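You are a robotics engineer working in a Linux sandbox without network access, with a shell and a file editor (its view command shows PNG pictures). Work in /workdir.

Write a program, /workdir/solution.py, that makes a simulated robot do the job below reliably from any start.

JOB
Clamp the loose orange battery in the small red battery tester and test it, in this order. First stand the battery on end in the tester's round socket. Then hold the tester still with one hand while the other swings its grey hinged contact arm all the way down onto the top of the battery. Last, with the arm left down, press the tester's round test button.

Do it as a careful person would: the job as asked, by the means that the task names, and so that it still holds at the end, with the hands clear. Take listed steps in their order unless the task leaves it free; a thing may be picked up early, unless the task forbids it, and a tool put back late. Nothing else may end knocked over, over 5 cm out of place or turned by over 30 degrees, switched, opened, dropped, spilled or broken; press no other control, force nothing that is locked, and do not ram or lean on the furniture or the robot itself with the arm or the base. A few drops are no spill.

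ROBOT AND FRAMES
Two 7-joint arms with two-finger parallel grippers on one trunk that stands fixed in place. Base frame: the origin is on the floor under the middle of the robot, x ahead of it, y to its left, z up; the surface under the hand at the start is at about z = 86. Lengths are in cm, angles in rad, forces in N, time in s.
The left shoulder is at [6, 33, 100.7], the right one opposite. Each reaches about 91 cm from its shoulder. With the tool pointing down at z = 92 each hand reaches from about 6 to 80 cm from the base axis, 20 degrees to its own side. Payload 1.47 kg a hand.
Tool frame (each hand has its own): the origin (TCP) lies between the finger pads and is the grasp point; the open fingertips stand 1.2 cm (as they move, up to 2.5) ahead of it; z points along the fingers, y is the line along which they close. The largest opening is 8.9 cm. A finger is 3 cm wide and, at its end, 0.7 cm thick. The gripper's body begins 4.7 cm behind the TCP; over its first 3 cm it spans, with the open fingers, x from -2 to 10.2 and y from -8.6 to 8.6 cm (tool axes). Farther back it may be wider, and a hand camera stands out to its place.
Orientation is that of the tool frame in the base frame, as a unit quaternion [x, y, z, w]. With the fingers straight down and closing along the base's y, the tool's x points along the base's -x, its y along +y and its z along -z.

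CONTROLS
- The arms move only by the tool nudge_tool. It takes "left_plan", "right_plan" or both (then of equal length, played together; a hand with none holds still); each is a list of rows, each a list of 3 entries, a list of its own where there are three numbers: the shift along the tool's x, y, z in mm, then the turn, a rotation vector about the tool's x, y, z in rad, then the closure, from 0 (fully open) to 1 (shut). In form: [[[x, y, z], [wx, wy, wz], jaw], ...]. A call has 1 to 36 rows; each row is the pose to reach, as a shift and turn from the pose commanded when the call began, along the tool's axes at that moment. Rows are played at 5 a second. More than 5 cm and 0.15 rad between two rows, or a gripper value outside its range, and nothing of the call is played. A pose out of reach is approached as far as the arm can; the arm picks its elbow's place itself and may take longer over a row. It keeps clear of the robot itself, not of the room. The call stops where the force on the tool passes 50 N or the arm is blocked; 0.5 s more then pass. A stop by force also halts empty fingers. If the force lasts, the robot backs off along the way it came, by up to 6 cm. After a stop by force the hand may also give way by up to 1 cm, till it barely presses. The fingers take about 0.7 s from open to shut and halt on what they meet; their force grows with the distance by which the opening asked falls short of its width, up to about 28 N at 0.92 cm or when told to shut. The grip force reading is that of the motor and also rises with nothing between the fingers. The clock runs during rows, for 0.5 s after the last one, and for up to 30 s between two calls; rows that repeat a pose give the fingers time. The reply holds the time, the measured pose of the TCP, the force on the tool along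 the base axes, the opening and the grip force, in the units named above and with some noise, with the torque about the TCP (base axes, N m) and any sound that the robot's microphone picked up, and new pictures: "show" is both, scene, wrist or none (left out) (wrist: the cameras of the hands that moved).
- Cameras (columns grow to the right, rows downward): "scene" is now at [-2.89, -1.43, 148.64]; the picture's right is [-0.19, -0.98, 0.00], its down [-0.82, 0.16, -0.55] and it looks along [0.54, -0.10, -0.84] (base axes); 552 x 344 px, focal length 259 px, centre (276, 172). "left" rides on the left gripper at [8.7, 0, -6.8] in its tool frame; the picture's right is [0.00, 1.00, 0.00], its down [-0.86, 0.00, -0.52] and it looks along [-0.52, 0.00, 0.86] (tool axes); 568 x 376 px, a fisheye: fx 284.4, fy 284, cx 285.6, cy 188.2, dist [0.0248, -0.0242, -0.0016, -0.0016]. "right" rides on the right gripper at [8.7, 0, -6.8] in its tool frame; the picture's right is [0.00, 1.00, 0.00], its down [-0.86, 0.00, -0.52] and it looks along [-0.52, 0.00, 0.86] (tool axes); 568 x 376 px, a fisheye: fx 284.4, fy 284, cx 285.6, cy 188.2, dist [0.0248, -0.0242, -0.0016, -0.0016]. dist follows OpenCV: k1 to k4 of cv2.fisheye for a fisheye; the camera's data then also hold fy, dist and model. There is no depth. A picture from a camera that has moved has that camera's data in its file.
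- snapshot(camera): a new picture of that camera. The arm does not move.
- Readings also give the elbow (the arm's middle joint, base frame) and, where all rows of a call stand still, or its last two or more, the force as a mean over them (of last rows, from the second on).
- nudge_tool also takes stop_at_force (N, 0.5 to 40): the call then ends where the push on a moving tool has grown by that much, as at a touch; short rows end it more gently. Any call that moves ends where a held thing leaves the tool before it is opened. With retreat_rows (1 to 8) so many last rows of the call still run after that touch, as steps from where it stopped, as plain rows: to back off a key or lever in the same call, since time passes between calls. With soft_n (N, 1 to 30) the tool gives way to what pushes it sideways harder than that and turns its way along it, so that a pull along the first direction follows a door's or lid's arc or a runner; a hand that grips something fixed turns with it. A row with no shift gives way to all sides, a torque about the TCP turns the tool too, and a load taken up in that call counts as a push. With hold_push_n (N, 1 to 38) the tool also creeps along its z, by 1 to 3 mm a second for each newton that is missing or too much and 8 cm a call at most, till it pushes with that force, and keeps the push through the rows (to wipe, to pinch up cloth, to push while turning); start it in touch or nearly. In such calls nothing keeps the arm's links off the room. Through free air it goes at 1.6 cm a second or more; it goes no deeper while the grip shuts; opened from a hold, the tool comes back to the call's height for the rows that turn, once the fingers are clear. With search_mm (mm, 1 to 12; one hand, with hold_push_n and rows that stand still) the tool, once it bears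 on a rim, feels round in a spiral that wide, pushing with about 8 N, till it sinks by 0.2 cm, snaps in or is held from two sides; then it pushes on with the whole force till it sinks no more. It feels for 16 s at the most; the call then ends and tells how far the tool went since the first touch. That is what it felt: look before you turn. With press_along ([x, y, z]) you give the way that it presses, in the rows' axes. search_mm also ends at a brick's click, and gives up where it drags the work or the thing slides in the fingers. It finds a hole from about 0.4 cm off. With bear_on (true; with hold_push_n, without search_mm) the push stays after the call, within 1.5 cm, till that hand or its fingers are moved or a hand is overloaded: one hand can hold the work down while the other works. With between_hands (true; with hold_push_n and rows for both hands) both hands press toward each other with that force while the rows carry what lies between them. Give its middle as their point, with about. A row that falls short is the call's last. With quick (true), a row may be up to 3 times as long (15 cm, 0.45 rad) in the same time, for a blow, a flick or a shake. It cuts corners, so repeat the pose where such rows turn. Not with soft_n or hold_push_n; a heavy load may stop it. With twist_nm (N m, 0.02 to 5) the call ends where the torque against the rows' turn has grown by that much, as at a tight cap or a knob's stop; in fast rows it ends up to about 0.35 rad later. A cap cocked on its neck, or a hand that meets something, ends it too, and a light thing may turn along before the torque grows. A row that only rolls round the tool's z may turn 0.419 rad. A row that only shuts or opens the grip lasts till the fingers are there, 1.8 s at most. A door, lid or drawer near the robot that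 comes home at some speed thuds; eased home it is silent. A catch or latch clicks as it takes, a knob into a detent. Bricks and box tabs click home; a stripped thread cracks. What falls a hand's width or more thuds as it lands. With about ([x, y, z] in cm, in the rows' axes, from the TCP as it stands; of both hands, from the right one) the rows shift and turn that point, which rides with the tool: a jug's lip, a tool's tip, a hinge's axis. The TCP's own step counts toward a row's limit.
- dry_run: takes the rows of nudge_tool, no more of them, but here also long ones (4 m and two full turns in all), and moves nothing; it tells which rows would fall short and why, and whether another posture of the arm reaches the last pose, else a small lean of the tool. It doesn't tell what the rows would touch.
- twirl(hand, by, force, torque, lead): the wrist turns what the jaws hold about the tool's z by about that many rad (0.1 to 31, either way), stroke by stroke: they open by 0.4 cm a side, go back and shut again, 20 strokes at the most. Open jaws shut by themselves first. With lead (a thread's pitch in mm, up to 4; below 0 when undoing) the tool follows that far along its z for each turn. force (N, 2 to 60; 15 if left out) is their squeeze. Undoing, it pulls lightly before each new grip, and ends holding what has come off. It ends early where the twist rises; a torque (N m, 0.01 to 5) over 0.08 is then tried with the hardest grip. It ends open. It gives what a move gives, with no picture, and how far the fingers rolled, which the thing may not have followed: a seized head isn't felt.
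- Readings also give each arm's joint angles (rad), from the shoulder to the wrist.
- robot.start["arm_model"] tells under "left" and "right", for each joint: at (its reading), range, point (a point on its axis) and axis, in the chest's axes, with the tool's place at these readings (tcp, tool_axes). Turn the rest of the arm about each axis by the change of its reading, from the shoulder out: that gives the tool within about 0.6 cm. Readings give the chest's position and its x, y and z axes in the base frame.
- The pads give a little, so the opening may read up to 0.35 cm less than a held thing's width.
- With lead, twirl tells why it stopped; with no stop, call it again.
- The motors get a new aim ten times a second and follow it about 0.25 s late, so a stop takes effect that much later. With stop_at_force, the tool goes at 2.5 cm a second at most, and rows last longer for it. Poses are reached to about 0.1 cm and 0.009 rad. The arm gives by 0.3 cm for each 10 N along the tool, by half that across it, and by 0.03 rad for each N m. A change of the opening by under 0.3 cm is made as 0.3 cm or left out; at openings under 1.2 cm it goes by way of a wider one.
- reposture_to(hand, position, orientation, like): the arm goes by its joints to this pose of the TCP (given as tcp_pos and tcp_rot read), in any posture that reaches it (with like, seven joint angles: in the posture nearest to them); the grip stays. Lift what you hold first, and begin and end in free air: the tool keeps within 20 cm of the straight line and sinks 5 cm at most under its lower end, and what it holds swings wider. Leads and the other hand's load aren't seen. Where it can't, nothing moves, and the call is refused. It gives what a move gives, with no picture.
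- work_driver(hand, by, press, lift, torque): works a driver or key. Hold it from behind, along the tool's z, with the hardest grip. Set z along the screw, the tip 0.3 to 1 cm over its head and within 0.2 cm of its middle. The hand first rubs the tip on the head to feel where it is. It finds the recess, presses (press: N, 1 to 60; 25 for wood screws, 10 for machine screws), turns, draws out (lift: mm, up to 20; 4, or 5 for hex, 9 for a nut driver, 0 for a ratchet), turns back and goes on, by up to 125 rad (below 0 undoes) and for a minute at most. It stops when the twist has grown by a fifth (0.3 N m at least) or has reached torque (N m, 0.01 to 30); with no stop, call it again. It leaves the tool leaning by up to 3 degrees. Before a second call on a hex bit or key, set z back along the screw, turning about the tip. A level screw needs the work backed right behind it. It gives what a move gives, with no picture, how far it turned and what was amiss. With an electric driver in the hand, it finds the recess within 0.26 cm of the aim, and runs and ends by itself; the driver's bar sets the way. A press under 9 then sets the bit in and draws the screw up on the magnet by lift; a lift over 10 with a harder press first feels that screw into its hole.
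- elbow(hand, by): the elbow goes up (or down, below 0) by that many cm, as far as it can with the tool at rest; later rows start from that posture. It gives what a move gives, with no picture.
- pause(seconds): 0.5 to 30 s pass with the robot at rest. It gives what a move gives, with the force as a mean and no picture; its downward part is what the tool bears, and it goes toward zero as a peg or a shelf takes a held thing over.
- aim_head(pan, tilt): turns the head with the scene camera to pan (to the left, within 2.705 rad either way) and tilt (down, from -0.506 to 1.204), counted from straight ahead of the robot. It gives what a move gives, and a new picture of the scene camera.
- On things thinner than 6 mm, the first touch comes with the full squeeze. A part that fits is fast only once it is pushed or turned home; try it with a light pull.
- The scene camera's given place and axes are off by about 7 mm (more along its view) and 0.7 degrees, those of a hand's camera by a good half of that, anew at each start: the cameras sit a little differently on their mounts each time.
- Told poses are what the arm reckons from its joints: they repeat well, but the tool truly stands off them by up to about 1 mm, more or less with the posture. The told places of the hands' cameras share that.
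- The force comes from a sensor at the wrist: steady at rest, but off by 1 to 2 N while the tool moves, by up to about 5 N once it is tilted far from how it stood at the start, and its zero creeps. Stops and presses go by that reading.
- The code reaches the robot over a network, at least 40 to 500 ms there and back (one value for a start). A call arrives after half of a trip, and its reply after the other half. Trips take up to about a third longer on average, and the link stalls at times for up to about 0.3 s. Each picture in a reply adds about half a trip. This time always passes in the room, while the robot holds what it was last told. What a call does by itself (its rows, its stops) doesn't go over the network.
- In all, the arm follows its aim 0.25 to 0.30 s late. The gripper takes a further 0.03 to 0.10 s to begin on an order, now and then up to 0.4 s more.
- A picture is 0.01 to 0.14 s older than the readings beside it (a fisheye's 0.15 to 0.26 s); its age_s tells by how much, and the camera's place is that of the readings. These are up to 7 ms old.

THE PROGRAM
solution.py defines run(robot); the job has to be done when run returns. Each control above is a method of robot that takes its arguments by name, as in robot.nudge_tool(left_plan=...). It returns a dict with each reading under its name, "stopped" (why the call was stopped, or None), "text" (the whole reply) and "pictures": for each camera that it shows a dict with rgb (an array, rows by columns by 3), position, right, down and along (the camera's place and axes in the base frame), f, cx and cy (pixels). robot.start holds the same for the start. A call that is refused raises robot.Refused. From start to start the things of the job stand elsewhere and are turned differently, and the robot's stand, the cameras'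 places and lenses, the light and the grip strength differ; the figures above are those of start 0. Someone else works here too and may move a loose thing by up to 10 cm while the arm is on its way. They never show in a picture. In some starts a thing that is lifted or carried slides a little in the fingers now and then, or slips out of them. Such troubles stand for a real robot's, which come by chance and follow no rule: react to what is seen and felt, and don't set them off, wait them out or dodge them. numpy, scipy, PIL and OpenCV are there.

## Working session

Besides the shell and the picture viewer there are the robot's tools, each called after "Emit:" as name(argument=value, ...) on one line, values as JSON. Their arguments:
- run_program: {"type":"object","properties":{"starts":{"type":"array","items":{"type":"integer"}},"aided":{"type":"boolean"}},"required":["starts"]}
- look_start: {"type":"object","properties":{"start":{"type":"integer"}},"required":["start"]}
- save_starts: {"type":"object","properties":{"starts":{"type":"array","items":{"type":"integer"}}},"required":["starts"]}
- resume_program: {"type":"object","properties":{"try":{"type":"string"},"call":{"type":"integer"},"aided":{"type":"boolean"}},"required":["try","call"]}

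Start 0 reads:
clock: 0.0
left_tcp_pos: [38.29, 8.3, 120.86]
left_tcp_rot: [0.0, 1.0, 0.0, 0.0]
left_contact_force: [0.0, 0.0, 0.0]
left_ft_torque: [0.0, 0.0, 0.0]
left_finger_gap: 8.89
left_grasp_force: 0.0
left_joint angles: [0.644, -0.133, 0.009, 1.482, 0.0, 1.792, -2.491]
left_elbow: [7.0, 32.2, 130.38]
right_tcp_pos: [35.95, -15.54, 119.54]
right_tcp_rot: [0.001, 1.0, 0.0, 0.0]
right_contact_force: [0.0, 0.0, 0.0]
right_ft_torque: [0.0, 0.0, 0.0]
right_finger_gap: 8.89
right_grasp_force: 0.1
right_joint angles: [1.143, -0.398, -0.431, 1.721, -0.166, 1.782, -2.433]
right_elbow: [5.1, -40.21, 129.61]
chest position: [-0.01, 0.01, 100.69]
chest axes: [[1.0, -0.0002, 0.0], [0.0002, 1.0, 0.0], [0.0, 0.0, 1.0]]
head pan, tilt: [-0.194, 0.993]
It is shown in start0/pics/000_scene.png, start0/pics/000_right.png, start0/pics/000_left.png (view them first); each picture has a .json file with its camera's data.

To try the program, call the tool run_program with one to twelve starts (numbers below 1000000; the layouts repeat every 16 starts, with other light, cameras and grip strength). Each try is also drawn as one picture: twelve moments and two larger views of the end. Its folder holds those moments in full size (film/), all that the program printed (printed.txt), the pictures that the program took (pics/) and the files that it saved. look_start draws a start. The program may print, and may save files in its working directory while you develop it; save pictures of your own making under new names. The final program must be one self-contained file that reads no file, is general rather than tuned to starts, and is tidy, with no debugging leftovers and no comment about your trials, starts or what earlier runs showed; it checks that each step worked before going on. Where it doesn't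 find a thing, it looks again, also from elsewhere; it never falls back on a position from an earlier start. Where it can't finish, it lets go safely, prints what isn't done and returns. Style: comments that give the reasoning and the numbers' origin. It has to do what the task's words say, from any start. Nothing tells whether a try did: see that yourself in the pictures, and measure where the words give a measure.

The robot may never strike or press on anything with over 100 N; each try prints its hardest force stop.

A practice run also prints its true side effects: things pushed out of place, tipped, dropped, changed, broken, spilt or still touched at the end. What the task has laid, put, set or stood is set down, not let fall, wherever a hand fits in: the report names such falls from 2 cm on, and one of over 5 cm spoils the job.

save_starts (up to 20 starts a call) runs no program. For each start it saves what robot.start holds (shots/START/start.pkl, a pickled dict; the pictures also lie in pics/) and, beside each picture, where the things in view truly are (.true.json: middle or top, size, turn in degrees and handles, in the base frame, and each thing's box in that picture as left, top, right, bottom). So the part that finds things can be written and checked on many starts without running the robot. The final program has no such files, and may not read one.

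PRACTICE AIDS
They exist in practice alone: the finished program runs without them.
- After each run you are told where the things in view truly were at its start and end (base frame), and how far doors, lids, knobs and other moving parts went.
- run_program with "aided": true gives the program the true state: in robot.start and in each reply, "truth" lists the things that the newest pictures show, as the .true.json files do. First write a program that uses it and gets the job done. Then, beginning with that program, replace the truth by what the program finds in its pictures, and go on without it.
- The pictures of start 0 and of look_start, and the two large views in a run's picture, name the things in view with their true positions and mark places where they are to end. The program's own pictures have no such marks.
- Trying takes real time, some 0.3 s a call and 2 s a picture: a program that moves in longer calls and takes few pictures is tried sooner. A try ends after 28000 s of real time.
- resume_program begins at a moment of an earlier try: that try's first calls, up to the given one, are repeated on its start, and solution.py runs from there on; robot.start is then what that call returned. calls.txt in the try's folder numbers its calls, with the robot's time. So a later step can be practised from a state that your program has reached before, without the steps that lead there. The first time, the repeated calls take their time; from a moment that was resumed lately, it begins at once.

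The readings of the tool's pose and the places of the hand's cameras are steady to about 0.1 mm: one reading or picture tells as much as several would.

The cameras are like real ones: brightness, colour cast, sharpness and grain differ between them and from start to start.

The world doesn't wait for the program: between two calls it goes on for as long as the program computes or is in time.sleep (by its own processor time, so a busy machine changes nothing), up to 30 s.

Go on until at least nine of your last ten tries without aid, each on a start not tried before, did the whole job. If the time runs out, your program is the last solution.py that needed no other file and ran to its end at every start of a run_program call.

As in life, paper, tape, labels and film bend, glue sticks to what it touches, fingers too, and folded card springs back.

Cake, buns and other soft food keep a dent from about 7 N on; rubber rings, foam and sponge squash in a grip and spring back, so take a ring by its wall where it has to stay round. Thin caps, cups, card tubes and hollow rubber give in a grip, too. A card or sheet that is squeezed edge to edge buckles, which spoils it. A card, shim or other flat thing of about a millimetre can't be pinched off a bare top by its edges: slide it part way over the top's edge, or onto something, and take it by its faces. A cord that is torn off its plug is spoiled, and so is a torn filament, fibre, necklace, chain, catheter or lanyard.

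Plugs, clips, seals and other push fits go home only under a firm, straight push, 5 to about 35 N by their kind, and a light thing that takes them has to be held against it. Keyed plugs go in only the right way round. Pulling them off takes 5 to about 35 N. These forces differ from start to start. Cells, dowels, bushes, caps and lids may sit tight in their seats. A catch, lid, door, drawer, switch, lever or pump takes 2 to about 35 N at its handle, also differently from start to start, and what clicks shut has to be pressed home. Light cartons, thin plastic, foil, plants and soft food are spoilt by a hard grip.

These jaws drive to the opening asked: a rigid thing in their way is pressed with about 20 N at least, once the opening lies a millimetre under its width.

```bash
cd /workdir; ls -laR . | head -50; for f in start0/pics/*.json; do echo $f; cat $f; echo; done; nproc; free -g; python -c "import cv2, scipy, numpy; print(cv2.__version__, scipy.__version__, numpy.__version__)"
```

```text
.:
total 16
drwxr-xr-x  4 agent agent 4096 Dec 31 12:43 .
drwxr-xr-x 22 root  root  4096 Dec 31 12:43 ..
drwxr-xr-x  2 agent agent 4096 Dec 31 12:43 pics
drwxr-xr-x  3 agent agent 4096 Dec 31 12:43 start0

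./pics:
total 8
drwxr-xr-x 2 agent agent 4096 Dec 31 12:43 .
drwxr-xr-x 4 agent agent 4096 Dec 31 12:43 ..

./start0:
total 12
drwxr-xr-x 3 agent agent 4096 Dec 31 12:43 .
drwxr-xr-x 4 agent agent 4096 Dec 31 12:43 ..
drwxr-xr-x 2 agent agent 4096 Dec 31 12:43 pics

./start0/pics:
total 956
drwxr-xr-x 2 agent agent   4096 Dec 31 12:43 .
drwxr-xr-x 3 agent agent   4096 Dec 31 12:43 ..
-rw-r--r-- 1 agent agent    271 Jan  1  1970 000_left.json
-rw-r--r-- 1 agent agent 328175 Jan  1  1970 000_left.png
-rw-r--r-- 1 agent agent    273 Jan  1  1970 000_right.json
-rw-r--r-- 1 agent agent 315365 Jan  1  1970 000_right.png
-rw-r--r-- 1 agent agent    196 Jan  1  1970 000_scene.json
-rw-r--r-- 1 agent agent 307531 Jan  1  1970 000_scene.png
start0/pics/000_left.json
{"position": [29.53, 8.25, 127.69], "right": [0.0014, 1.0, 0.0003], "down": [0.8549, -0.0013, 0.5187], "along": [0.5187, -0.0004, -0.8549], "f": 284.4, "cx": 285.6, "cy": 188.2, "fy": 284.0, "dist": [0.0248, -0.0242, -0.0016, -0.0016], "model": "fisheye", "age_s": 0.192}
start0/pics/000_right.json
{"position": [27.28, -15.52, 126.3], "right": [0.0019, 1.0, -0.0003], "down": [0.8551, -0.0015, 0.5185], "along": [0.5185, -0.0013, -0.8551], "f": 284.4, "cx": 285.6, "cy": 188.2, "fy": 284.0, "dist": [0.0248, -0.0242, -0.0016, -0.0016], "model": "fisheye", "age_s": 0.202}
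start0/pics/000_scene.json
{"position": [-2.89, -1.43, 148.64], "right": [-0.1921, -0.9814, 0.0], "down": [-0.8224, 0.1609, -0.5457], "along": [0.5355, -0.1048, -0.838], "f": 259.2, "cx": 276.0, "cy": 172.0, "age_s": 0.015}
2
               total        used        free      shared  buff/cache   available
Mem:               3           0           3           0           0           3
Swap:              0           0           0
4.12.0 1.16.1 2.3.5
```

View /workdir/start0/pics/000_scene.png

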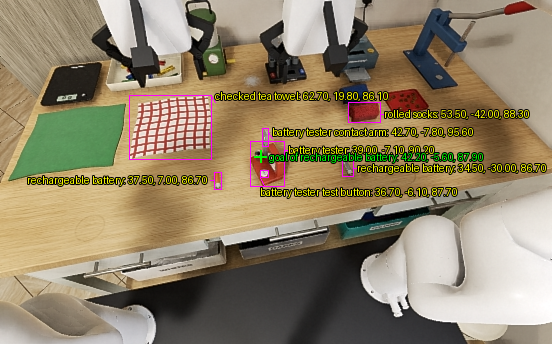

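View /workdir/start0/pics/000_right.png

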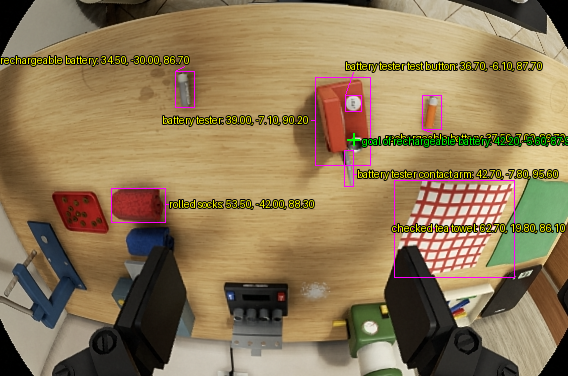

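View /workdir/start0/pics/000_left.png

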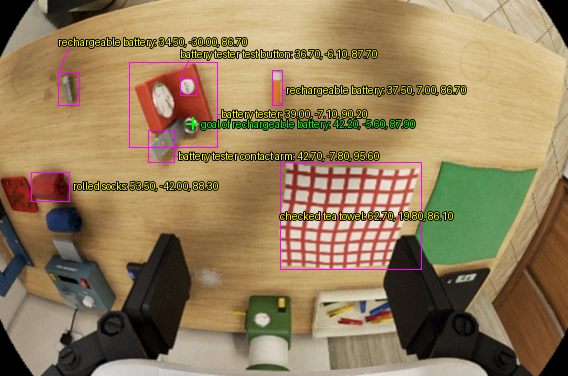

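Emit:
save_starts(starts=[0,1,2,3,4,5,6,7,8,9,10,11,12,13,14,15])

```text
shots/0: start.pkl, pics/000_scene.true.json, pics/000_right.true.json, pics/000_left.true.json
shots/1: start.pkl, pics/000_scene.true.json, pics/000_right.true.json, pics/000_left.true.json
shots/2: start.pkl, pics/000_scene.true.json, pics/000_right.true.json, pics/000_left.true.json
shots/3: start.pkl, pics/000_scene.true.json, pics/000_right.true.json, pics/000_left.true.json
shots/4: start.pkl, pics/000_scene.true.json, pics/000_right.true.json, pics/000_left.true.json
shots/5: start.pkl, pics/000_scene.true.json, pics/000_right.true.json, pics/000_left.true.json
shots/6: start.pkl, pics/000_scene.true.json, pics/000_right.true.json, pics/000_left.true.json
shots/7: start.pkl, pics/000_scene.true.json, pics/000_right.true.json, pics/000_left.true.json
shots/8: start.pkl, pics/000_scene.true.json, pics/000_right.true.json, pics/000_left.true.json
shots/9: start.pkl, pics/000_scene.true.json, pics/000_right.true.json, pics/000_left.true.json
shots/10: start.pkl, pics/000_scene.true.json, pics/000_right.true.json, pics/000_left.true.json
shots/11: start.pkl, pics/000_scene.true.json, pics/000_right.true.json, pics/000_left.true.json
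shots/12: start.pkl, pics/000_scene.true.json, pics/000_right.true.json, pics/000_left.true.json
shots/13: start.pkl, pics/000_scene.true.json, pics/000_right.true.json, pics/000_left.true.json
shots/14: start.pkl, pics/000_scene.true.json, pics/000_right.true.json, pics/000_left.true.json
shots/15: start.pkl, pics/000_scene.true.json, pics/000_right.true.json, pics/000_left.true.json
```

```bash
cd /workdir; ls shots/0/pics; cat shots/0/pics/000_scene.true.json; echo; python -c "
import pickle
d=pickle.load(open('shots/0/start.pkl','rb'))
for k,v in d.items():
    if k=='pictures':
        for c,p in v.items(): print(c,{a:(b if a!='rgb' else (b.shape,b.dtype)) for a,b in p.items()})
    else: print(k,repr(v))
"
```

```text
000_left.json
000_left.png
000_left.true.json
000_right.json
000_right.png
000_right.true.json
000_scene.json
000_scene.png
000_scene.true.json
{"time_s": 0.0, "things": [{"name": "rechargeable battery", "centre": [37.5, 7.0, 86.7], "size": [1.4, 1.4, 5.0], "yaw": -90.0, "tilt": 90, "foot_top_z": [85.8, 87.5], "box": [214, 172, 221, 189]}, {"name": "tester slot", "top": [42.2, -5.6, 87.9], "size": [1.6, 1.6], "yaw": -167.0}, {"name": "battery tester", "centre": [39.0, -7.1, 90.2], "size": [10.0, 6.5, 8.5], "yaw": -167.0, "tilt": 0, "foot_top_z": [86.0, 94.5], "box": [250, 141, 284, 186]}, {"name": "battery tester contact arm", "centre": [42.7, -7.8, 95.6], "handles": [[42.7, -8.0, 97.4]], "moves": "turns", "axis": [0.98, 0.22, 0.0], "pivot": [39.2, -8.3, 93.2], "now": 95.0, "shut_open": [0.0, 95.0], "box": [262, 128, 268, 146]}, {"name": "battery tester test button", "centre": [36.7, -6.1, 87.7], "handles": [[36.7, -6.1, 87.9]], "moves": "slides", "axis": [0.0, 0.0, -1.0], "now": -0.0, "shut_open": [0.0, 0.2], "box": [260, 170, 268, 177]}, {"name":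 "rechargeable battery", "centre": [34.5, -30.0, 86.7], "size": [1.4, 1.4, 5.0], "yaw": -90.0, "tilt": 90, "foot_top_z": [85.8, 87.5], "box": [342, 159, 353, 176]}, {"name": "checked tea towel", "centre": [62.7, 19.8, 86.1], "corners": [[74.1, 7.8, 86.1], [74.6, 31.7, 86.1], [50.5, 32.3, 86.1], [50.0, 8.5, 86.1]], "top_z": 86.1, "own_corners": [[50.5, 32.3, 86.1], [50.0, 8.5, 86.1], [74.1, 7.8, 86.1], [74.6, 31.7, 86.1]], "lies_open": 1.0, "box": [129, 95, 211, 159]}, {"name": "rolled socks", "centre": [53.5, -42.0, 88.3], "corners": [[56.3, -46.1, 87.9], [56.3, -37.9, 87.9], [51.2, -37.9, 89.1], [51.2, -46.2, 89.1]], "top_z": 90.9, "box": [348, 102, 380, 122]}]}
stopped None
text 'clock: 0.0\nleft_tcp_pos: [38.29, 8.3, 120.86]\nleft_tcp_rot: [0.0, 1.0, 0.0, 0.0]\nleft_contact_force: [0.0, 0.0, 0.0]\nleft_ft_torque: [0.0, 0.0, 0.0]\nleft_finger_gap: 8.89\nleft_grasp_force: 0.0\nleft_joint angles: [0.644, -0.133, 0.009, 1.482, 0.0, 1.792, -2.491]\nleft_elbow: [7.0, 32.2, 130.38]\nright_tcp_pos: [35.95, -15.54, 119.54]\nright_tcp_rot: [0.001, 1.0, 0.0, 0.0]\nright_contact_force: [0.0, 0.0, 0.0]\nright_ft_torque: [0.0, 0.0, 0.0]\nright_finger_gap: 8.89\nright_grasp_force: 0.1\nright_joint angles: [1.143, -0.398, -0.431, 1.721, -0.166, 1.782, -2.433]\nright_elbow: [5.1, -40.21, 129.61]\nchest position: [-0.01, 0.01, 100.69]\nchest axes: [[1.0, -0.0002, 0.0], [0.0002, 1.0, 0.0], [0.0, 0.0, 1.0]]\nhead pan, tilt: [-0.194, 0.993]'
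clock 0.0
left_tcp_pos [38.29, 8.3, 120.86]
left_tcp_rot [0.0, 1.0, 0.0, 0.0]
left_contact_force [0.0, 0.0, 0.0]
left_ft_torque [0.0, 0.0, 0.0]
left_finger_gap 8.89
left_grasp_force 0.0
left_joint angles [0.644, -0.133, 0.009, 1.482, 0.0, 1.792, -2.491]
left_elbow [7.0, 32.2, 130.38]
right_tcp_pos [35.95, -15.54, 119.54]
right_tcp_rot [0.001, 1.0, 0.0, 0.0]
right_contact_force [0.0, 0.0, 0.0]
right_ft_torque [0.0, 0.0, 0.0]
right_finger_gap 8.89
right_grasp_force 0.1
right_joint angles [1.143, -0.398, -0.431, 1.721, -0.166, 1.782, -2.433]
right_elbow [5.1, -40.21, 129.61]
chest position [-0.01, 0.01, 100.69]
chest axes [[1.0, -0.0002, 0.0], [0.0002, 1.0, 0.0], [0.0, 0.0, 1.0]]
head pan, tilt [-0.194, 0.993]
scene {'position': array([ -2.89,  -1.43, 148.64]), 'right': array([-0.1921, -0.9814,  0.    ]), 'down': array([-0.8224,  0.1609, -0.5457]), 'along': array([ 0.5355, -0.1048, -0.838 ]), 'f': 259.2, 'cx': 276.0, 'cy': 172.0, 'age_s': 0.015, 'rgb': ((344, 552, 3), dtype('uint8'))}
right {'position': array([ 27.28, -15.52, 126.3 ]), 'right': array([ 1.9e-03,  1.0e+00, -3.0e-04]), 'down': array([ 0.8551, -0.0015,  0.5185]), 'along': array([ 0.5185, -0.0013, -0.8551]), 'f': 284.4, 'cx': 285.6, 'cy': 188.2, 'fy': 284.0, 'dist': array([ 0.0248, -0.0242, -0.0016, -0.0016]), 'model': 'fisheye', 'age_s': 0.202, 'rgb': ((376, 568, 3), dtype('uint8'))}
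left {'position': array([ 29.53,   8.25, 127.69]), 'right': array([1.4e-03, 1.0e+00, 3.0e-04]), 'down': array([ 0.8549, -0.0013,  0.5187]), 'along': array([ 5.187e-01, -4.000e-04, -8.549e-01]), 'f': 284.4, 'cx': 285.6, 'cy': 188.2, 'fy': 284.0, 'dist': array([ 0.0248, -0.0242, -0.0016, -0.0016]), 'model': 'fisheye', 'age_s': 0.192, 'rgb': ((376, 568, 3), dtype('uint8'))}
arm_model {'left': {'at': [0.64403, -0.13352, 0.00803, 1.48231, 0.0007, 1.79228, -2.48989], 'range': [[-3.05433, 3.05433], [-2.02458, 2.05949], [-3.05433, 3.05433], [-0.05236, 3.15905], [-3.05433, 3.05433], [-1.65806, 3.10669], [-3.05433, 3.05433]], 'point': [[6.0, 33.0, 0.0], [6.0, 33.0, 0.0], [2.88, 35.34, 29.04], [7.02, 32.18, 29.74], [32.21, 12.94, 44.84], [32.21, 12.94, 44.84], [38.26, 8.32, 35.14]], 'axis': [[0.0, 0.0, -1.0], [0.6004, 0.7997, 0.0], [0.1064, -0.0799, -0.9911], [0.6067, 0.7949, 0.0011], [-0.7753, 0.592, -0.2202], [0.6069, 0.7948, 0.0003], [-0.0006, 0.0, 1.0]], 'slides': [False, False, False, False, False, False, False], 'tcp': [38.26, 8.32, 20.16], 'tool_axes': [[-1.0, 0.0004, -0.0006], [0.0004, 1.0, 0.0], [0.0006, 0.0, -1.0]]}, 'right': {'at': [1.14389, -0.39724, -0.43075, 1.72055, -0.1665, 1.78285, -2.43281], 'range': [[-3.05433, 3.05433], [-2.02458, 2.05949], [-3.05433, 3.05433], [-0.05236, 3.15905], [-3.05433, 3.05433], [-1.65806, 3.10669], [-3.05433, 3.05433]], 'point': [[6.0, -33.0, 0.0], [6.0, -33.0, 0.0], [1.31, -43.32, 27.02], [5.12, -40.22, 28.86], [30.18, -20.46, 43.53], [30.18, -20.46, 43.53], [35.95, -15.53, 33.83]], 'axis': [[0.0, 0.0, 1.0], [-0.9102, 0.4141, 0.0], [-0.1602, -0.3521, 0.9221], [-0.6676, 0.7267, 0.1615], [0.7428, 0.6357, 0.2101], [-0.6501, 0.7598, -0.0005], [0.0001, -0.0006, -1.0]], 'slides': [False, False, False, False, False, False, False], 'tcp': [35.95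, -15.54, 18.85], 'tool_axes': [[-1.0, 0.0011, -0.0001], [0.0011, 1.0, -0.0006], [0.0001, -0.0006, -1.0]]}}
```

```bash
cd /workdir; python -c "
import json
for s in range(16):
    print('---',s)
    seen={}
    for c in ['scene','left','right']:
        d=json.load(open(f'shots/{s}/pics/000_{c}.true.json'))
        L=d if isinstance(d,list) else d.get('things',d)
        for t in L:
            t=dict(t); t.pop('box',None)
            seen[json.dumps(t)]=1
    for k in seen: print(k)
"
```

```text
--- 0
{"name": "rechargeable battery", "centre": [37.5, 7.0, 86.7], "size": [1.4, 1.4, 5.0], "yaw": -90.0, "tilt": 90, "foot_top_z": [85.8, 87.5]}
{"name": "tester slot", "top": [42.2, -5.6, 87.9], "size": [1.6, 1.6], "yaw": -167.0}
{"name": "battery tester", "centre": [39.0, -7.1, 90.2], "size": [10.0, 6.5, 8.5], "yaw": -167.0, "tilt": 0, "foot_top_z": [86.0, 94.5]}
{"name": "battery tester contact arm", "centre": [42.7, -7.8, 95.6], "handles": [[42.7, -8.0, 97.4]], "moves": "turns", "axis": [0.98, 0.22, 0.0], "pivot": [39.2, -8.3, 93.2], "now": 95.0, "shut_open": [0.0, 95.0]}
{"name": "battery tester test button", "centre": [36.7, -6.1, 87.7], "handles": [[36.7, -6.1, 87.9]], "moves": "slides", "axis": [0.0, 0.0, -1.0], "now": -0.0, "shut_open": [0.0, 0.2]}
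{"name": "rechargeable battery", "centre": [34.5, -30.0, 86.7], "size": [1.4, 1.4, 5.0], "yaw": -90.0, "tilt": 90, "foot_top_z": [85.8, 87.5]}
{"name": "checked tea towel", "centre": [62.7, 19.8, 86.1], "corners": [[74.1, 7.8, 86.1], [74.6, 31.7, 86.1], [50.5, 32.3, 86.1], [50.0, 8.5, 86.1]], "top_z": 86.1, "own_corners": [[50.5, 32.3, 86.1], [50.0, 8.5, 86.1], [74.1, 7.8, 86.1], [74.6, 31.7, 86.1]], "lies_open": 1.0}
{"name": "rolled socks", "centre": [53.5, -42.0, 88.3], "corners": [[56.3, -46.1, 87.9], [56.3, -37.9, 87.9], [51.2, -37.9, 89.1], [51.2, -46.2, 89.1]], "top_z": 90.9}
--- 1
{"name": "rechargeable battery", "centre": [37.5, 12.0, 86.7], "size": [1.4, 1.4, 5.0], "yaw": -90.0, "tilt": 90, "foot_top_z": [85.8, 87.5]}
{"name": "tester slot", "top": [50.1, -1.2, 87.9], "size": [1.6, 1.6], "yaw": -166.0}
{"name": "battery tester", "centre": [46.9, -2.9, 90.2], "size": [10.0, 6.5, 8.5], "yaw": -166.0, "tilt": 0, "foot_top_z": [86.0, 94.5]}
{"name": "battery tester contact arm", "centre": [50.6, -3.4, 95.6], "handles": [[50.7, -3.6, 97.4]], "moves": "turns", "axis": [0.97, 0.25, 0.0], "pivot": [47.2, -4.1, 93.2], "now": 95.0, "shut_open": [0.0, 95.0]}
{"name": "battery tester test button", "centre": [44.6, -1.9, 87.7], "handles": [[44.6, -1.9, 87.9]], "moves": "slides", "axis": [0.0, 0.0, -1.0], "now": -0.0, "shut_open": [0.0, 0.2]}
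{"name": "rechargeable battery", "centre": [34.5, -25.0, 86.7], "size": [1.4, 1.4, 5.0], "yaw": -90.0, "tilt": 90, "foot_top_z": [85.8, 87.5]}
{"name": "rolled socks", "centre": [53.5, -37.0, 88.3], "corners": [[56.3, -41.1, 87.9], [56.3, -32.9, 87.9], [51.2, -32.9, 89.1], [51.2, -41.2, 89.1]], "top_z": 90.9}
{"name": "checked tea towel", "centre": [62.7, 24.8, 86.1], "corners": [[74.1, 12.8, 86.1], [74.6, 36.7, 86.1], [50.5, 37.3, 86.1], [50.0, 13.5, 86.1]], "top_z": 86.1, "own_corners": [[50.5, 37.3, 86.1], [50.0, 13.5, 86.1], [74.1, 12.8, 86.1], [74.6, 36.7, 86.1]], "lies_open": 1.0}
{"name": "rolled socks", "centre": [62.5, -37.0, 88.6], "corners": [[65.7, -40.8, 88.0], [65.0, -32.6, 88.0], [59.7, -33.3, 88.3], [60.7, -41.3, 89.4]], "top_z": 90.8}
{"name": "middle bench drawer", "centre": [42.2, -8.3, 72.2], "handles": [[22.2, -8.3, 74.6]], "moves": "slides", "axis": [-1.0, 0.0, 0.0], "now": 0.0, "shut_open": [0.0, 32.8]}
--- 2
{"name": "rechargeable battery", "centre": [37.5, 2.0, 86.7], "size": [1.4, 1.4, 5.0], "yaw": -90.0, "tilt": 90, "foot_top_z": [85.8, 87.5]}
{"name": "tester slot", "top": [43.9, -3.1, 87.9], "size": [1.6, 1.6], "yaw": -141.0}
{"name": "battery tester", "centre": [41.7, -5.9, 90.2], "size": [10.0, 6.5, 8.5], "yaw": -141.0, "tilt": 0, "foot_top_z": [86.0, 94.5]}
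{"name": "battery tester contact arm", "centre": [45.3, -4.9, 95.6], "handles": [[45.5, -5.0, 97.4]], "moves": "turns", "axis": [0.78, 0.63, 0.0], "pivot": [42.4, -6.9, 93.2], "now": 95.0, "shut_open": [0.0, 95.0]}
{"name": "battery tester test button", "centre": [39.2, -6.0, 87.7], "handles": [[39.2, -6.0, 87.9]], "moves": "slides", "axis": [0.0, 0.0, -1.0], "now": -0.0, "shut_open": [0.0, 0.2]}
{"name": "rechargeable battery", "centre": [34.5, -35.0, 86.7], "size": [1.4, 1.4, 5.0], "yaw": -90.0, "tilt": 90, "foot_top_z": [85.8, 87.5]}
{"name": "checked tea towel", "centre": [62.7, 14.8, 86.1], "corners": [[74.1, 2.8, 86.1], [74.6, 26.7, 86.1], [50.5, 27.3, 86.1], [50.0, 3.5, 86.1]], "top_z": 86.1, "own_corners": [[50.5, 27.3, 86.1], [50.0, 3.5, 86.1], [74.1, 2.8, 86.1], [74.6, 26.7, 86.1]], "lies_open": 1.0}
{"name": "rolled socks", "centre": [53.5, -47.0, 88.3], "corners": [[56.3, -51.1, 87.9], [56.3, -42.9, 87.9], [51.2, -42.9, 89.1], [51.2, -51.2, 89.1]], "top_z": 90.9}
{"name": "middle bench drawer", "centre": [42.2, -18.3, 72.2], "handles": [[22.2, -18.3, 74.6]], "moves": "slides", "axis": [-1.0, 0.0, 0.0], "now": 0.0, "shut_open": [0.0, 32.8]}
--- 3
{"name": "rechargeable battery", "centre": [37.5, 2.0, 86.7], "size": [1.4, 1.4, 5.0], "yaw": -90.0, "tilt": 90, "foot_top_z": [85.8, 87.5]}
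{"name": "tester slot", "top": [44.2, 3.8, 87.9], "size": [1.6, 1.6], "yaw": -78.0}
{"name": "battery tester", "centre": [45.6, 0.5, 90.2], "size": [10.0, 6.5, 8.5], "yaw": -78.0, "tilt": 0, "foot_top_z": [86.0, 94.5]}
{"name": "battery tester contact arm", "centre": [46.4, 4.3, 95.6], "handles": [[46.6, 4.3, 97.4]], "moves": "turns", "axis": [-0.21, 0.98, 0.0], "pivot": [46.9, 0.8, 93.2], "now": 95.0, "shut_open": [0.0, 95.0]}
{"name": "battery tester test button", "centre": [44.7, -1.7, 87.7], "handles": [[44.7, -1.7, 87.9]], "moves": "slides", "axis": [0.0, 0.0, -1.0], "now": -0.0, "shut_open": [0.0, 0.2]}
{"name": "rechargeable battery", "centre": [34.5, -35.0, 86.7], "size": [1.4, 1.4, 5.0], "yaw": -90.0, "tilt": 90, "foot_top_z": [85.8, 87.5]}
{"name": "checked tea towel", "centre": [62.7, 14.8, 86.1], "corners": [[74.1, 2.8, 86.1], [74.6, 26.7, 86.1], [50.5, 27.3, 86.1], [50.0, 3.5, 86.1]], "top_z": 86.1, "own_corners": [[50.5, 27.3, 86.1], [50.0, 3.5, 86.1], [74.1, 2.8, 86.1], [74.6, 26.7, 86.1]], "lies_open": 1.0}
--- 4
{"name": "rechargeable battery", "centre": [42.5, 7.0, 86.7], "size": [1.4, 1.4, 5.0], "yaw": -90.0, "tilt": 90, "foot_top_z": [85.8, 87.5]}
{"name": "tester slot", "top": [46.4, -6.3, 87.9], "size": [1.6, 1.6], "yaw": -15.0}
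{"name": "battery tester", "centre": [50.0, -6.5, 90.2], "size": [10.0, 6.5, 8.5], "yaw": -15.0, "tilt": 0, "foot_top_z": [86.0, 94.5]}
{"name": "battery tester contact arm", "centre": [47.0, -4.1, 95.6], "handles": [[47.0, -3.9, 97.4]], "moves": "turns", "axis": [-0.97, 0.26, 0.0], "pivot": [50.3, -5.3, 93.2], "now": 95.0, "shut_open": [0.0, 95.0]}
{"name": "battery tester test button", "centre": [51.5, -8.4, 87.7], "handles": [[51.5, -8.4, 87.9]], "moves": "slides", "axis": [0.0, 0.0, -1.0], "now": -0.0, "shut_open": [0.0, 0.2]}
{"name": "rechargeable battery", "centre": [39.5, -30.0, 86.7], "size": [1.4, 1.4, 5.0], "yaw": -90.0, "tilt": 90, "foot_top_z": [85.8, 87.5]}
{"name": "rolled socks", "centre": [58.5, -42.0, 88.3], "corners": [[61.3, -46.1, 87.9], [61.3, -37.9, 87.9], [56.2, -37.9, 89.1], [56.2, -46.2, 89.1]], "top_z": 90.9}
{"name": "middle bench drawer", "centre": [47.2, -13.3, 72.2], "handles": [[27.2, -13.3, 74.6]], "moves": "slides", "axis": [-1.0, 0.0, 0.0], "now": 0.0, "shut_open": [0.0, 32.8]}
{"name": "checked tea towel", "centre": [67.7, 19.8, 86.1], "corners": [[79.1, 7.8, 86.1], [79.6, 31.7, 86.1], [55.5, 32.3, 86.1], [55.0, 8.5, 86.1]], "top_z": 86.1, "own_corners": [[55.5, 32.3, 86.1], [55.0, 8.5, 86.1], [79.1, 7.8, 86.1], [79.6, 31.7, 86.1]], "lies_open": 1.0}
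--- 5
{"name": "rechargeable battery", "centre": [37.5, 7.0, 86.7], "size": [1.4, 1.4, 5.0], "yaw": -90.0, "tilt": 90, "foot_top_z": [85.8, 87.5]}
{"name": "tester slot", "top": [37.4, -13.0, 87.9], "size": [1.6, 1.6], "yaw": 112.0}
{"name": "battery tester", "centre": [35.4, -10.0, 90.2], "size": [10.0, 6.5, 8.5], "yaw": 112.0, "tilt": 0, "foot_top_z": [86.0, 94.5]}
{"name": "battery tester contact arm", "centre": [35.3, -13.8, 95.6], "handles": [[35.1, -13.9, 97.4]], "moves": "turns", "axis": [0.38, -0.93, 0.0], "pivot": [34.2, -10.5, 93.2], "now": 95.0, "shut_open": [0.0, 95.0]}
{"name": "battery tester test button", "centre": [36.0, -7.6, 87.7], "handles": [[36.0, -7.6, 87.9]], "moves": "slides", "axis": [0.0, 0.0, -1.0], "now": -0.0, "shut_open": [0.0, 0.2]}
{"name": "rechargeable battery", "centre": [34.5, -30.0, 86.7], "size": [1.4, 1.4, 5.0], "yaw": -90.0, "tilt": 90, "foot_top_z": [85.8, 87.5]}
{"name": "rolled socks", "centre": [53.5, -42.0, 88.3], "corners": [[56.3, -46.1, 87.9], [56.3, -37.9, 87.9], [51.2, -37.9, 89.1], [51.2, -46.2, 89.1]], "top_z": 90.9}
--- 6
{"name": "rechargeable battery", "centre": [42.5, 12.0, 86.7], "size": [1.4, 1.4, 5.0], "yaw": -90.0, "tilt": 90, "foot_top_z": [85.8, 87.5]}
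{"name": "tester slot", "top": [50.4, -7.0, 87.9], "size": [1.6, 1.6], "yaw": 41.0}
{"name": "battery tester", "centre": [52.5, -4.1, 90.2], "size": [10.0, 6.5, 8.5], "yaw": 41.0, "tilt": 0, "foot_top_z": [86.0, 94.5]}
{"name": "battery tester contact arm", "centre": [48.9, -5.3, 95.6], "handles": [[48.8, -5.2, 97.4]], "moves": "turns", "axis": [-0.75, -0.66, 0.0], "pivot": [51.7, -3.2, 93.2], "now": 95.0, "shut_open": [0.0, 95.0]}
{"name": "battery tester test button", "centre": [55.0, -3.9, 87.7], "handles": [[55.0, -3.9, 87.9]], "moves": "slides", "axis": [0.0, 0.0, -1.0], "now": -0.0, "shut_open": [0.0, 0.2]}
{"name": "rechargeable battery", "centre": [39.5, -25.0, 86.7], "size": [1.4, 1.4, 5.0], "yaw": -90.0, "tilt": 90, "foot_top_z": [85.8, 87.5]}
{"name": "rolled socks", "centre": [58.5, -37.0, 88.3], "corners": [[61.3, -41.1, 87.9], [61.3, -32.9, 87.9], [56.2, -32.9, 89.1], [56.2, -41.2, 89.1]], "top_z": 90.9}
{"name": "checked tea towel", "centre": [67.7, 24.8, 86.1], "corners": [[79.1, 12.8, 86.1], [79.6, 36.7, 86.1], [55.5, 37.3, 86.1], [55.0, 13.5, 86.1]], "top_z": 86.1, "own_corners": [[55.5, 37.3, 86.1], [55.0, 13.5, 86.1], [79.1, 12.8, 86.1], [79.6, 36.7, 86.1]], "lies_open": 1.0}
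--- 7
{"name": "rechargeable battery", "centre": [37.5, 7.0, 86.7], "size": [1.4, 1.4, 5.0], "yaw": -90.0, "tilt": 90, "foot_top_z": [85.8, 87.5]}
{"name": "tester slot", "top": [38.1, -3.9, 87.9], "size": [1.6, 1.6], "yaw": 176.0}
{"name": "battery tester", "centre": [34.6, -4.5, 90.2], "size": [10.0, 6.5, 8.5], "yaw": 176.0, "tilt": 0, "foot_top_z": [86.0, 94.5]}
{"name": "battery tester contact arm", "centre": [38.0, -6.2, 95.6], "handles": [[38.0, -6.4, 97.4]], "moves": "turns", "axis": [1.0, -0.07, 0.0], "pivot": [34.5, -5.7, 93.2], "now": 95.0, "shut_open": [0.0, 95.0]}
{"name": "battery tester test button", "centre": [32.7, -2.9, 87.7], "handles": [[32.7, -2.9, 87.9]], "moves": "slides", "axis": [0.0, 0.0, -1.0], "now": -0.0, "shut_open": [0.0, 0.2]}
{"name": "rechargeable battery", "centre": [34.5, -30.0, 86.7], "size": [1.4, 1.4, 5.0], "yaw": -90.0, "tilt": 90, "foot_top_z": [85.8, 87.5]}
{"name": "checked tea towel", "centre": [62.7, 19.8, 86.1], "corners": [[74.1, 7.8, 86.1], [74.6, 31.7, 86.1], [50.5, 32.3, 86.1], [50.0, 8.5, 86.1]], "top_z": 86.1, "own_corners": [[50.5, 32.3, 86.1], [50.0, 8.5, 86.1], [74.1, 7.8, 86.1], [74.6, 31.7, 86.1]], "lies_open": 1.0}
{"name": "rolled socks", "centre": [53.5, -42.0, 88.3], "corners": [[56.3, -46.1, 87.9], [56.3, -37.9, 87.9], [51.2, -37.9, 89.1], [51.2, -46.2, 89.1]], "top_z": 90.9}
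--- 8
{"name": "rechargeable battery", "centre": [42.5, 12.0, 86.7], "size": [1.4, 1.4, 5.0], "yaw": -90.0, "tilt": 90, "foot_top_z": [85.8, 87.5]}
{"name": "tester slot", "top": [40.0, 0.5, 87.9], "size": [1.6, 1.6], "yaw": -137.0}
{"name": "battery tester", "centre": [38.0, -2.4, 90.2], "size": [10.0, 6.5, 8.5], "yaw": -137.0, "tilt": 0, "foot_top_z": [86.0, 94.5]}
{"name": "battery tester contact arm", "centre": [41.6, -1.1, 95.6], "handles": [[41.7, -1.3, 97.4]], "moves": "turns", "axis": [0.73, 0.68, 0.0], "pivot": [38.8, -3.3, 93.2], "now": 95.0, "shut_open": [0.0, 95.0]}
{"name": "battery tester test button", "centre": [35.5, -2.7, 87.7], "handles": [[35.5, -2.7, 87.9]], "moves": "slides", "axis": [0.0, 0.0, -1.0], "now": -0.0, "shut_open": [0.0, 0.2]}
{"name": "rechargeable battery", "centre": [39.5, -25.0, 86.7], "size": [1.4, 1.4, 5.0], "yaw": -90.0, "tilt": 90, "foot_top_z": [85.8, 87.5]}
--- 9
{"name": "rechargeable battery", "centre": [37.5, 7.0, 86.7], "size": [1.4, 1.4, 5.0], "yaw": -90.0, "tilt": 90, "foot_top_z": [85.8, 87.5]}
{"name": "tester slot", "top": [40.7, -4.9, 87.9], "size": [1.6, 1.6], "yaw": 83.0}
{"name": "battery tester", "centre": [40.4, -1.4, 90.2], "size": [10.0, 6.5, 8.5], "yaw": 83.0, "tilt": 0, "foot_top_z": [86.0, 94.5]}
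{"name": "battery tester contact arm", "centre": [38.4, -4.7, 95.6], "handles": [[38.2, -4.6, 97.4]], "moves": "turns", "axis": [-0.12, -0.99, 0.0], "pivot": [39.1, -1.2, 93.2], "now": 95.0, "shut_open": [0.0, 95.0]}
{"name": "battery tester test button", "centre": [42.0, 0.4, 87.7], "handles": [[42.0, 0.4, 87.9]], "moves": "slides", "axis": [0.0, 0.0, -1.0], "now": -0.0, "shut_open": [0.0, 0.2]}
{"name": "rechargeable battery", "centre": [34.5, -30.0, 86.7], "size": [1.4, 1.4, 5.0], "yaw": -90.0, "tilt": 90, "foot_top_z": [85.8, 87.5]}
{"name": "checked tea towel", "centre": [62.7, 19.8, 86.1], "corners": [[74.1, 7.8, 86.1], [74.6, 31.7, 86.1], [50.5, 32.3, 86.1], [50.0, 8.5, 86.1]], "top_z": 86.1, "own_corners": [[50.5, 32.3, 86.1], [50.0, 8.5, 86.1], [74.1, 7.8, 86.1], [74.6, 31.7, 86.1]], "lies_open": 1.0}
--- 10
{"name": "rechargeable battery", "centre": [37.5, 12.0, 86.7], "size": [1.4, 1.4, 5.0], "yaw": -90.0, "tilt": 90, "foot_top_z": [85.8, 87.5]}
{"name": "tester slot", "top": [33.7, 2.3, 87.9], "size": [1.6, 1.6], "yaw": -32.0}
{"name": "battery tester", "centre": [37.0, 1.1, 90.2], "size": [10.0, 6.5, 8.5], "yaw": -32.0, "tilt": 0, "foot_top_z": [86.0, 94.5]}
{"name": "battery tester contact arm", "centre": [34.8, 4.2, 95.6], "handles": [[35.0, 4.4, 97.4]], "moves": "turns", "axis": [-0.85, 0.52, 0.0], "pivot": [37.7, 2.2, 93.2], "now": 95.0, "shut_open": [0.0, 95.0]}
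{"name": "battery tester test button", "centre": [38.0, -1.2, 87.7], "handles": [[38.0, -1.2, 87.9]], "moves": "slides", "axis": [0.0, 0.0, -1.0], "now": -0.0, "shut_open": [0.0, 0.2]}
{"name": "rechargeable battery", "centre": [34.5, -25.0, 86.7], "size": [1.4, 1.4, 5.0], "yaw": -90.0, "tilt": 90, "foot_top_z": [85.8, 87.5]}
{"name": "checked tea towel", "centre": [62.7, 24.8, 86.1], "corners": [[74.1, 12.8, 86.1], [74.6, 36.7, 86.1], [50.5, 37.3, 86.1], [50.0, 13.5, 86.1]], "top_z": 86.1, "own_corners": [[50.5, 37.3, 86.1], [50.0, 13.5, 86.1], [74.1, 12.8, 86.1], [74.6, 36.7, 86.1]], "lies_open": 1.0}
{"name": "rolled socks", "centre": [53.5, -37.0, 88.3], "corners": [[56.3, -41.1, 87.9], [56.3, -32.9, 87.9], [51.2, -32.9, 89.1], [51.2, -41.2, 89.1]], "top_z": 90.9}
--- 11
{"name": "rechargeable battery", "centre": [42.5, 7.0, 86.7], "size": [1.4, 1.4, 5.0], "yaw": -90.0, "tilt": 90, "foot_top_z": [85.8, 87.5]}
{"name": "tester slot", "top": [48.2, -10.4, 87.9], "size": [1.6, 1.6], "yaw": 138.0}
{"name": "battery tester", "centre": [45.1, -8.6, 90.2], "size": [10.0, 6.5, 8.5], "yaw": 138.0, "tilt": 0, "foot_top_z": [86.0, 94.5]}
{"name": "battery tester contact arm", "centre": [46.7, -12.1, 95.6], "handles": [[46.6, -12.2, 97.4]], "moves": "turns", "axis": [0.74, -0.67, 0.0], "pivot": [44.3, -9.5, 93.2], "now": 95.0, "shut_open": [0.0, 95.0]}
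{"name": "battery tester test button", "centre": [44.6, -6.2, 87.7], "handles": [[44.6, -6.2, 87.9]], "moves": "slides", "axis": [0.0, 0.0, -1.0], "now": -0.0, "shut_open": [0.0, 0.2]}
{"name": "rechargeable battery", "centre": [39.5, -30.0, 86.7], "size": [1.4, 1.4, 5.0], "yaw": -90.0, "tilt": 90, "foot_top_z": [85.8, 87.5]}
{"name": "checked tea towel", "centre": [67.7, 19.8, 86.1], "corners": [[79.1, 7.8, 86.1], [79.6, 31.7, 86.1], [55.4, 32.3, 86.1], [55.0, 8.5, 86.1]], "top_z": 86.1, "own_corners": [[55.4, 32.3, 86.1], [55.0, 8.5, 86.1], [79.1, 7.8, 86.1], [79.6, 31.7, 86.1]], "lies_open": 1.0}
--- 12
{"name": "rechargeable battery", "centre": [37.5, 12.0, 86.7], "size": [1.4, 1.4, 5.0], "yaw": -90.0, "tilt": 90, "foot_top_z": [85.8, 87.5]}
{"name": "tester slot", "top": [43.5, -1.2, 87.9], "size": [1.6, 1.6], "yaw": -149.0}
{"name": "battery tester", "centre": [40.8, -3.6, 90.2], "size": [10.0, 6.5, 8.5], "yaw": -149.0, "tilt": 0, "foot_top_z": [86.0, 94.5]}
{"name": "battery tester contact arm", "centre": [44.6, -3.2, 95.6], "handles": [[44.7, -3.3, 97.4]], "moves": "turns", "axis": [0.86, 0.51, 0.0], "pivot": [41.5, -4.7, 93.2], "now": 95.0, "shut_open": [0.0, 95.0]}
{"name": "battery tester test button", "centre": [38.4, -3.4, 87.7], "handles": [[38.4, -3.4, 87.9]], "moves": "slides", "axis": [0.0, 0.0, -1.0], "now": -0.0, "shut_open": [0.0, 0.2]}
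{"name": "rechargeable battery", "centre": [34.5, -25.0, 86.7], "size": [1.4, 1.4, 5.0], "yaw": -90.0, "tilt": 90, "foot_top_z": [85.8, 87.5]}
{"name": "rolled socks", "centre": [53.5, -37.0, 88.3], "corners": [[56.3, -41.1, 87.9], [56.3, -32.9, 87.9], [51.2, -32.9, 89.1], [51.2, -41.2, 89.1]], "top_z": 90.9}
{"name": "rolled socks", "centre": [62.5, -37.0, 88.6], "corners": [[65.7, -40.8, 88.0], [65.0, -32.6, 88.0], [59.7, -33.3, 88.3], [60.7, -41.3, 89.4]], "top_z": 90.8}
--- 13
{"name": "rechargeable battery", "centre": [37.5, 2.0, 86.7], "size": [1.4, 1.4, 5.0], "yaw": -90.0, "tilt": 90, "foot_top_z": [85.8, 87.5]}
{"name": "tester slot", "top": [33.4, -13.6, 87.9], "size": [1.6, 1.6], "yaw": 2.0}
{"name": "battery tester", "centre": [36.9, -12.7, 90.2], "size": [10.0, 6.5, 8.5], "yaw": 2.0, "tilt": 0, "foot_top_z": [86.0, 94.5]}
{"name": "battery tester contact arm", "centre": [33.3, -11.3, 95.6], "handles": [[33.3, -11.1, 97.4]], "moves": "turns", "axis": [-1.0, -0.04, 0.0], "pivot": [36.8, -11.4, 93.2], "now": 95.0, "shut_open": [0.0, 95.0]}
{"name": "battery tester test button", "centre": [38.9, -14.0, 87.7], "handles": [[38.9, -14.0, 87.9]], "moves": "slides", "axis": [0.0, 0.0, -1.0], "now": -0.0, "shut_open": [0.0, 0.2]}
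{"name": "rechargeable battery", "centre": [34.5, -35.0, 86.7], "size": [1.4, 1.4, 5.0], "yaw": -90.0, "tilt": 90, "foot_top_z": [85.8, 87.5]}
{"name": "checked tea towel", "centre": [62.7, 14.8, 86.1], "corners": [[74.1, 2.8, 86.1], [74.6, 26.7, 86.1], [50.5, 27.3, 86.1], [50.0, 3.5, 86.1]], "top_z": 86.1, "own_corners": [[50.5, 27.3, 86.1], [50.0, 3.5, 86.1], [74.1, 2.8, 86.1], [74.6, 26.7, 86.1]], "lies_open": 1.0}
{"name": "rolled socks", "centre": [53.5, -47.0, 88.3], "corners": [[56.3, -51.1, 87.9], [56.3, -42.9, 87.9], [51.2, -42.9, 89.1], [51.2, -51.2, 89.1]], "top_z": 90.9}
{"name": "rolled socks", "centre": [62.5, -47.0, 88.6], "corners": [[65.7, -50.8, 88.0], [65.0, -42.6, 88.0], [59.7, -43.3, 88.3], [60.7, -51.3, 89.4]], "top_z": 90.8}
{"name": "middle bench drawer", "centre": [42.2, -18.3, 72.2], "handles": [[22.2, -18.3, 74.6]], "moves": "slides", "axis": [-1.0, 0.0, 0.0], "now": 0.0, "shut_open": [0.0, 32.8]}
{"name": "press stud", "centre": [54.0, -60.8, 86.6], "size": [1.5, 1.5, 0.5], "yaw": -90.0, "tilt": 0, "foot_top_z": [86.4, 86.9]}
{"name": "wind-up lantern power switch", "centre": [83.6, 2.8, 89.0], "handles": [[83.4, 2.8, 89.0]], "moves": "slides", "axis": [0.0, 0.0, 1.0], "now": -0.0, "shut_open": [0.0, 1.2]}
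--- 14
{"name": "rechargeable battery", "centre": [37.5, 12.0, 86.7], "size": [1.4, 1.4, 5.0], "yaw": -90.0, "tilt": 90, "foot_top_z": [85.8, 87.5]}
{"name": "tester slot", "top": [28.5, 1.4, 87.9], "size": [1.6, 1.6], "yaw": -38.0}
{"name": "battery tester", "centre": [31.8, -0.2, 90.2], "size": [10.0, 6.5, 8.5], "yaw": -38.0, "tilt": 0, "foot_top_z": [86.0, 94.5]}
{"name": "battery tester contact arm", "centre": [30.0, 3.2, 95.6], "handles": [[30.1, 3.3, 97.4]], "moves": "turns", "axis": [-0.78, 0.62, 0.0], "pivot": [32.5, 0.8, 93.2], "now": 95.0, "shut_open": [0.0, 95.0]}
{"name": "battery tester test button", "centre": [32.4, -2.6, 87.7], "handles": [[32.4, -2.6, 87.9]], "moves": "slides", "axis": [0.0, 0.0, -1.0], "now": -0.0, "shut_open": [0.0, 0.2]}
{"name": "rechargeable battery", "centre": [34.5, -25.0, 86.7], "size": [1.4, 1.4, 5.0], "yaw": -90.0, "tilt": 90, "foot_top_z": [85.8, 87.5]}
{"name": "checked tea towel", "centre": [62.7, 24.8, 86.1], "corners": [[74.1, 12.8, 86.1], [74.6, 36.7, 86.1], [50.4, 37.3, 86.1], [50.0, 13.5, 86.1]], "top_z": 86.1, "own_corners": [[50.4, 37.3, 86.1], [50.0, 13.5, 86.1], [74.1, 12.8, 86.1], [74.6, 36.7, 86.1]], "lies_open": 1.0}
{"name": "rolled socks", "centre": [53.6, -37.0, 88.3], "corners": [[56.3, -41.1, 87.9], [56.3, -32.9, 87.9], [51.2, -32.9, 89.1], [51.2, -41.2, 89.1]], "top_z": 90.9}
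{"name": "middle bench drawer", "centre": [42.2, -8.2, 72.2], "handles": [[22.2, -8.2, 74.6]], "moves": "slides", "axis": [-1.0, 0.0, 0.0], "now": 0.0, "shut_open": [0.0, 32.8]}
--- 15
{"name": "rechargeable battery", "centre": [37.5, 12.0, 86.7], "size": [1.4, 1.4, 5.0], "yaw": -90.0, "tilt": 90, "foot_top_z": [85.8, 87.5]}
{"name": "tester slot", "top": [33.1, -3.7, 87.9], "size": [1.6, 1.6], "yaw": -11.0}
{"name": "battery tester", "centre": [36.6, -3.7, 90.2], "size": [10.0, 6.5, 8.5], "yaw": -11.0, "tilt": 0, "foot_top_z": [86.0, 94.5]}
{"name": "battery tester contact arm", "centre": [33.5, -1.5, 95.6], "handles": [[33.5, -1.3, 97.4]], "moves": "turns", "axis": [-0.98, 0.19, 0.0], "pivot": [36.9, -2.4, 93.2], "now": 95.0, "shut_open": [0.0, 95.0]}
{"name": "battery tester test button", "centre": [38.3, -5.5, 87.7], "handles": [[38.3, -5.5, 87.9]], "moves": "slides", "axis": [0.0, 0.0, -1.0], "now": -0.0, "shut_open": [0.0, 0.2]}
{"name": "rechargeable battery", "centre": [34.5, -25.0, 86.7], "size": [1.4, 1.4, 5.0], "yaw": -90.0, "tilt": 90, "foot_top_z": [85.8, 87.5]}
{"name": "rolled socks", "centre": [53.5, -37.0, 88.3], "corners": [[56.3, -41.1, 87.9], [56.3, -32.9, 87.9], [51.2, -32.9, 89.1], [51.2, -41.2, 89.1]], "top_z": 90.9}
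{"name": "rolled socks", "centre": [62.5, -37.0, 88.6], "corners": [[65.7, -40.8, 88.0], [65.0, -32.6, 88.0], [59.7, -33.3, 88.3], [60.7, -41.3, 89.4]], "top_z": 90.8}
{"name": "middle bench drawer", "centre": [42.2, -8.3, 72.2], "handles": [[22.2, -8.3, 74.6]], "moves": "slides", "axis": [-1.0, 0.0, 0.0], "now": 0.0, "shut_open": [0.0, 32.8]}
```

```bash
cd /workdir; mkdir -p dev view; cat > dev/cam.py <<'E'
import numpy as np, json, pickle, cv2
from PIL import Image
def project(c,P):
    P=np.asarray(P,float); d=P-np.asarray(c['position'])
    x=d@np.asarray(c['right']);y=d@np.asarray(c['down']);z=d@np.asarray(c['along'])
    if c.get('model')=='fisheye':
        r=np.hypot(x,y);th=np.arctan2(r,z);k=c['dist']
        td=th*(1+k[0]*th**2+k[1]*th**4+k[2]*th**6+k[3]*th**8)
        s=td/np.maximum(r,1e-9)
        return np.stack([c['f']*x*s+c['cx'],c['fy']*y*s+c['cy']],-1)
    return np.stack([c['f']*x/z+c['cx'],c.get('fy',c['f'])*y/z+c['cy']],-1)
def load(png):
    c=json.load(open(png[:-4]+'.json')); c['rgb']=np.array(Image.open(png).convert('RGB'))
    for k in ('position','right','down','along'): c[k]=np.array(c[k],float)
    return c
def truth(s):
    out={}
    for c in ['scene','left','right']:
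        for t in json.load(open(f'/workdir/shots/{s}/pics/000_{c}.true.json'))['things']:
            out.setdefault(t['name'],t)
    return out
E
cat > dev/m1.py <<'E'
from cam import *
for cam in ['left','right','scene']:
    T=[]
    for s in range(16):
        d=pickle.load(open(f'/workdir/shots/{s}/start.pkl','rb'))
        c=d['pictures'][cam]; t=truth(s)
        u,v=project(c,t['battery tester']['centre'])
        h=60 if cam!='scene' else 40
        im=cv2.getRectSubPix(c['rgb'],(2*h,2*h),(float(round(u))+.5,float(round(v))+.5))
        im=cv2.resize(im,(360,360),interpolation=cv2.INTER_CUBIC)
        cv2.putText(im,str(s),(5,20),0,.7,(0,0,255),2)
        T.append(im)
    Image.fromarray(np.vstack([np.hstack(T[i*4:i*4+4]) for i in range(4)])).save(f'/workdir/view/m_{cam}.png')
T=[pickle.load(open(f'/workdir/shots/{s}/start.pkl','rb'))['pictures']['scene']['rgb'] for s in range(16)]
print([t.shape for t in T])
T=[cv2.resize(t,(480,300),interpolation=cv2.INTER_AREA) for t in T]
Image.fromarray(np.vstack([np.hstack(T[i*4:i*4+4]) for i in range(4)])).save(f'/workdir/view/m_all.png')
E
cd dev; python m1.py
```

```text
[(344, 552, 3), (344, 552, 3), (344, 552, 3), (344, 552, 3), (344, 552, 3), (344, 552, 3), (344, 552, 3), (344, 552, 3), (344, 552, 3), (344, 552, 3), (344, 552, 3), (344, 552, 3), (344, 552, 3), (344, 552, 3), (344, 552, 3), (344, 552, 3)]
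```

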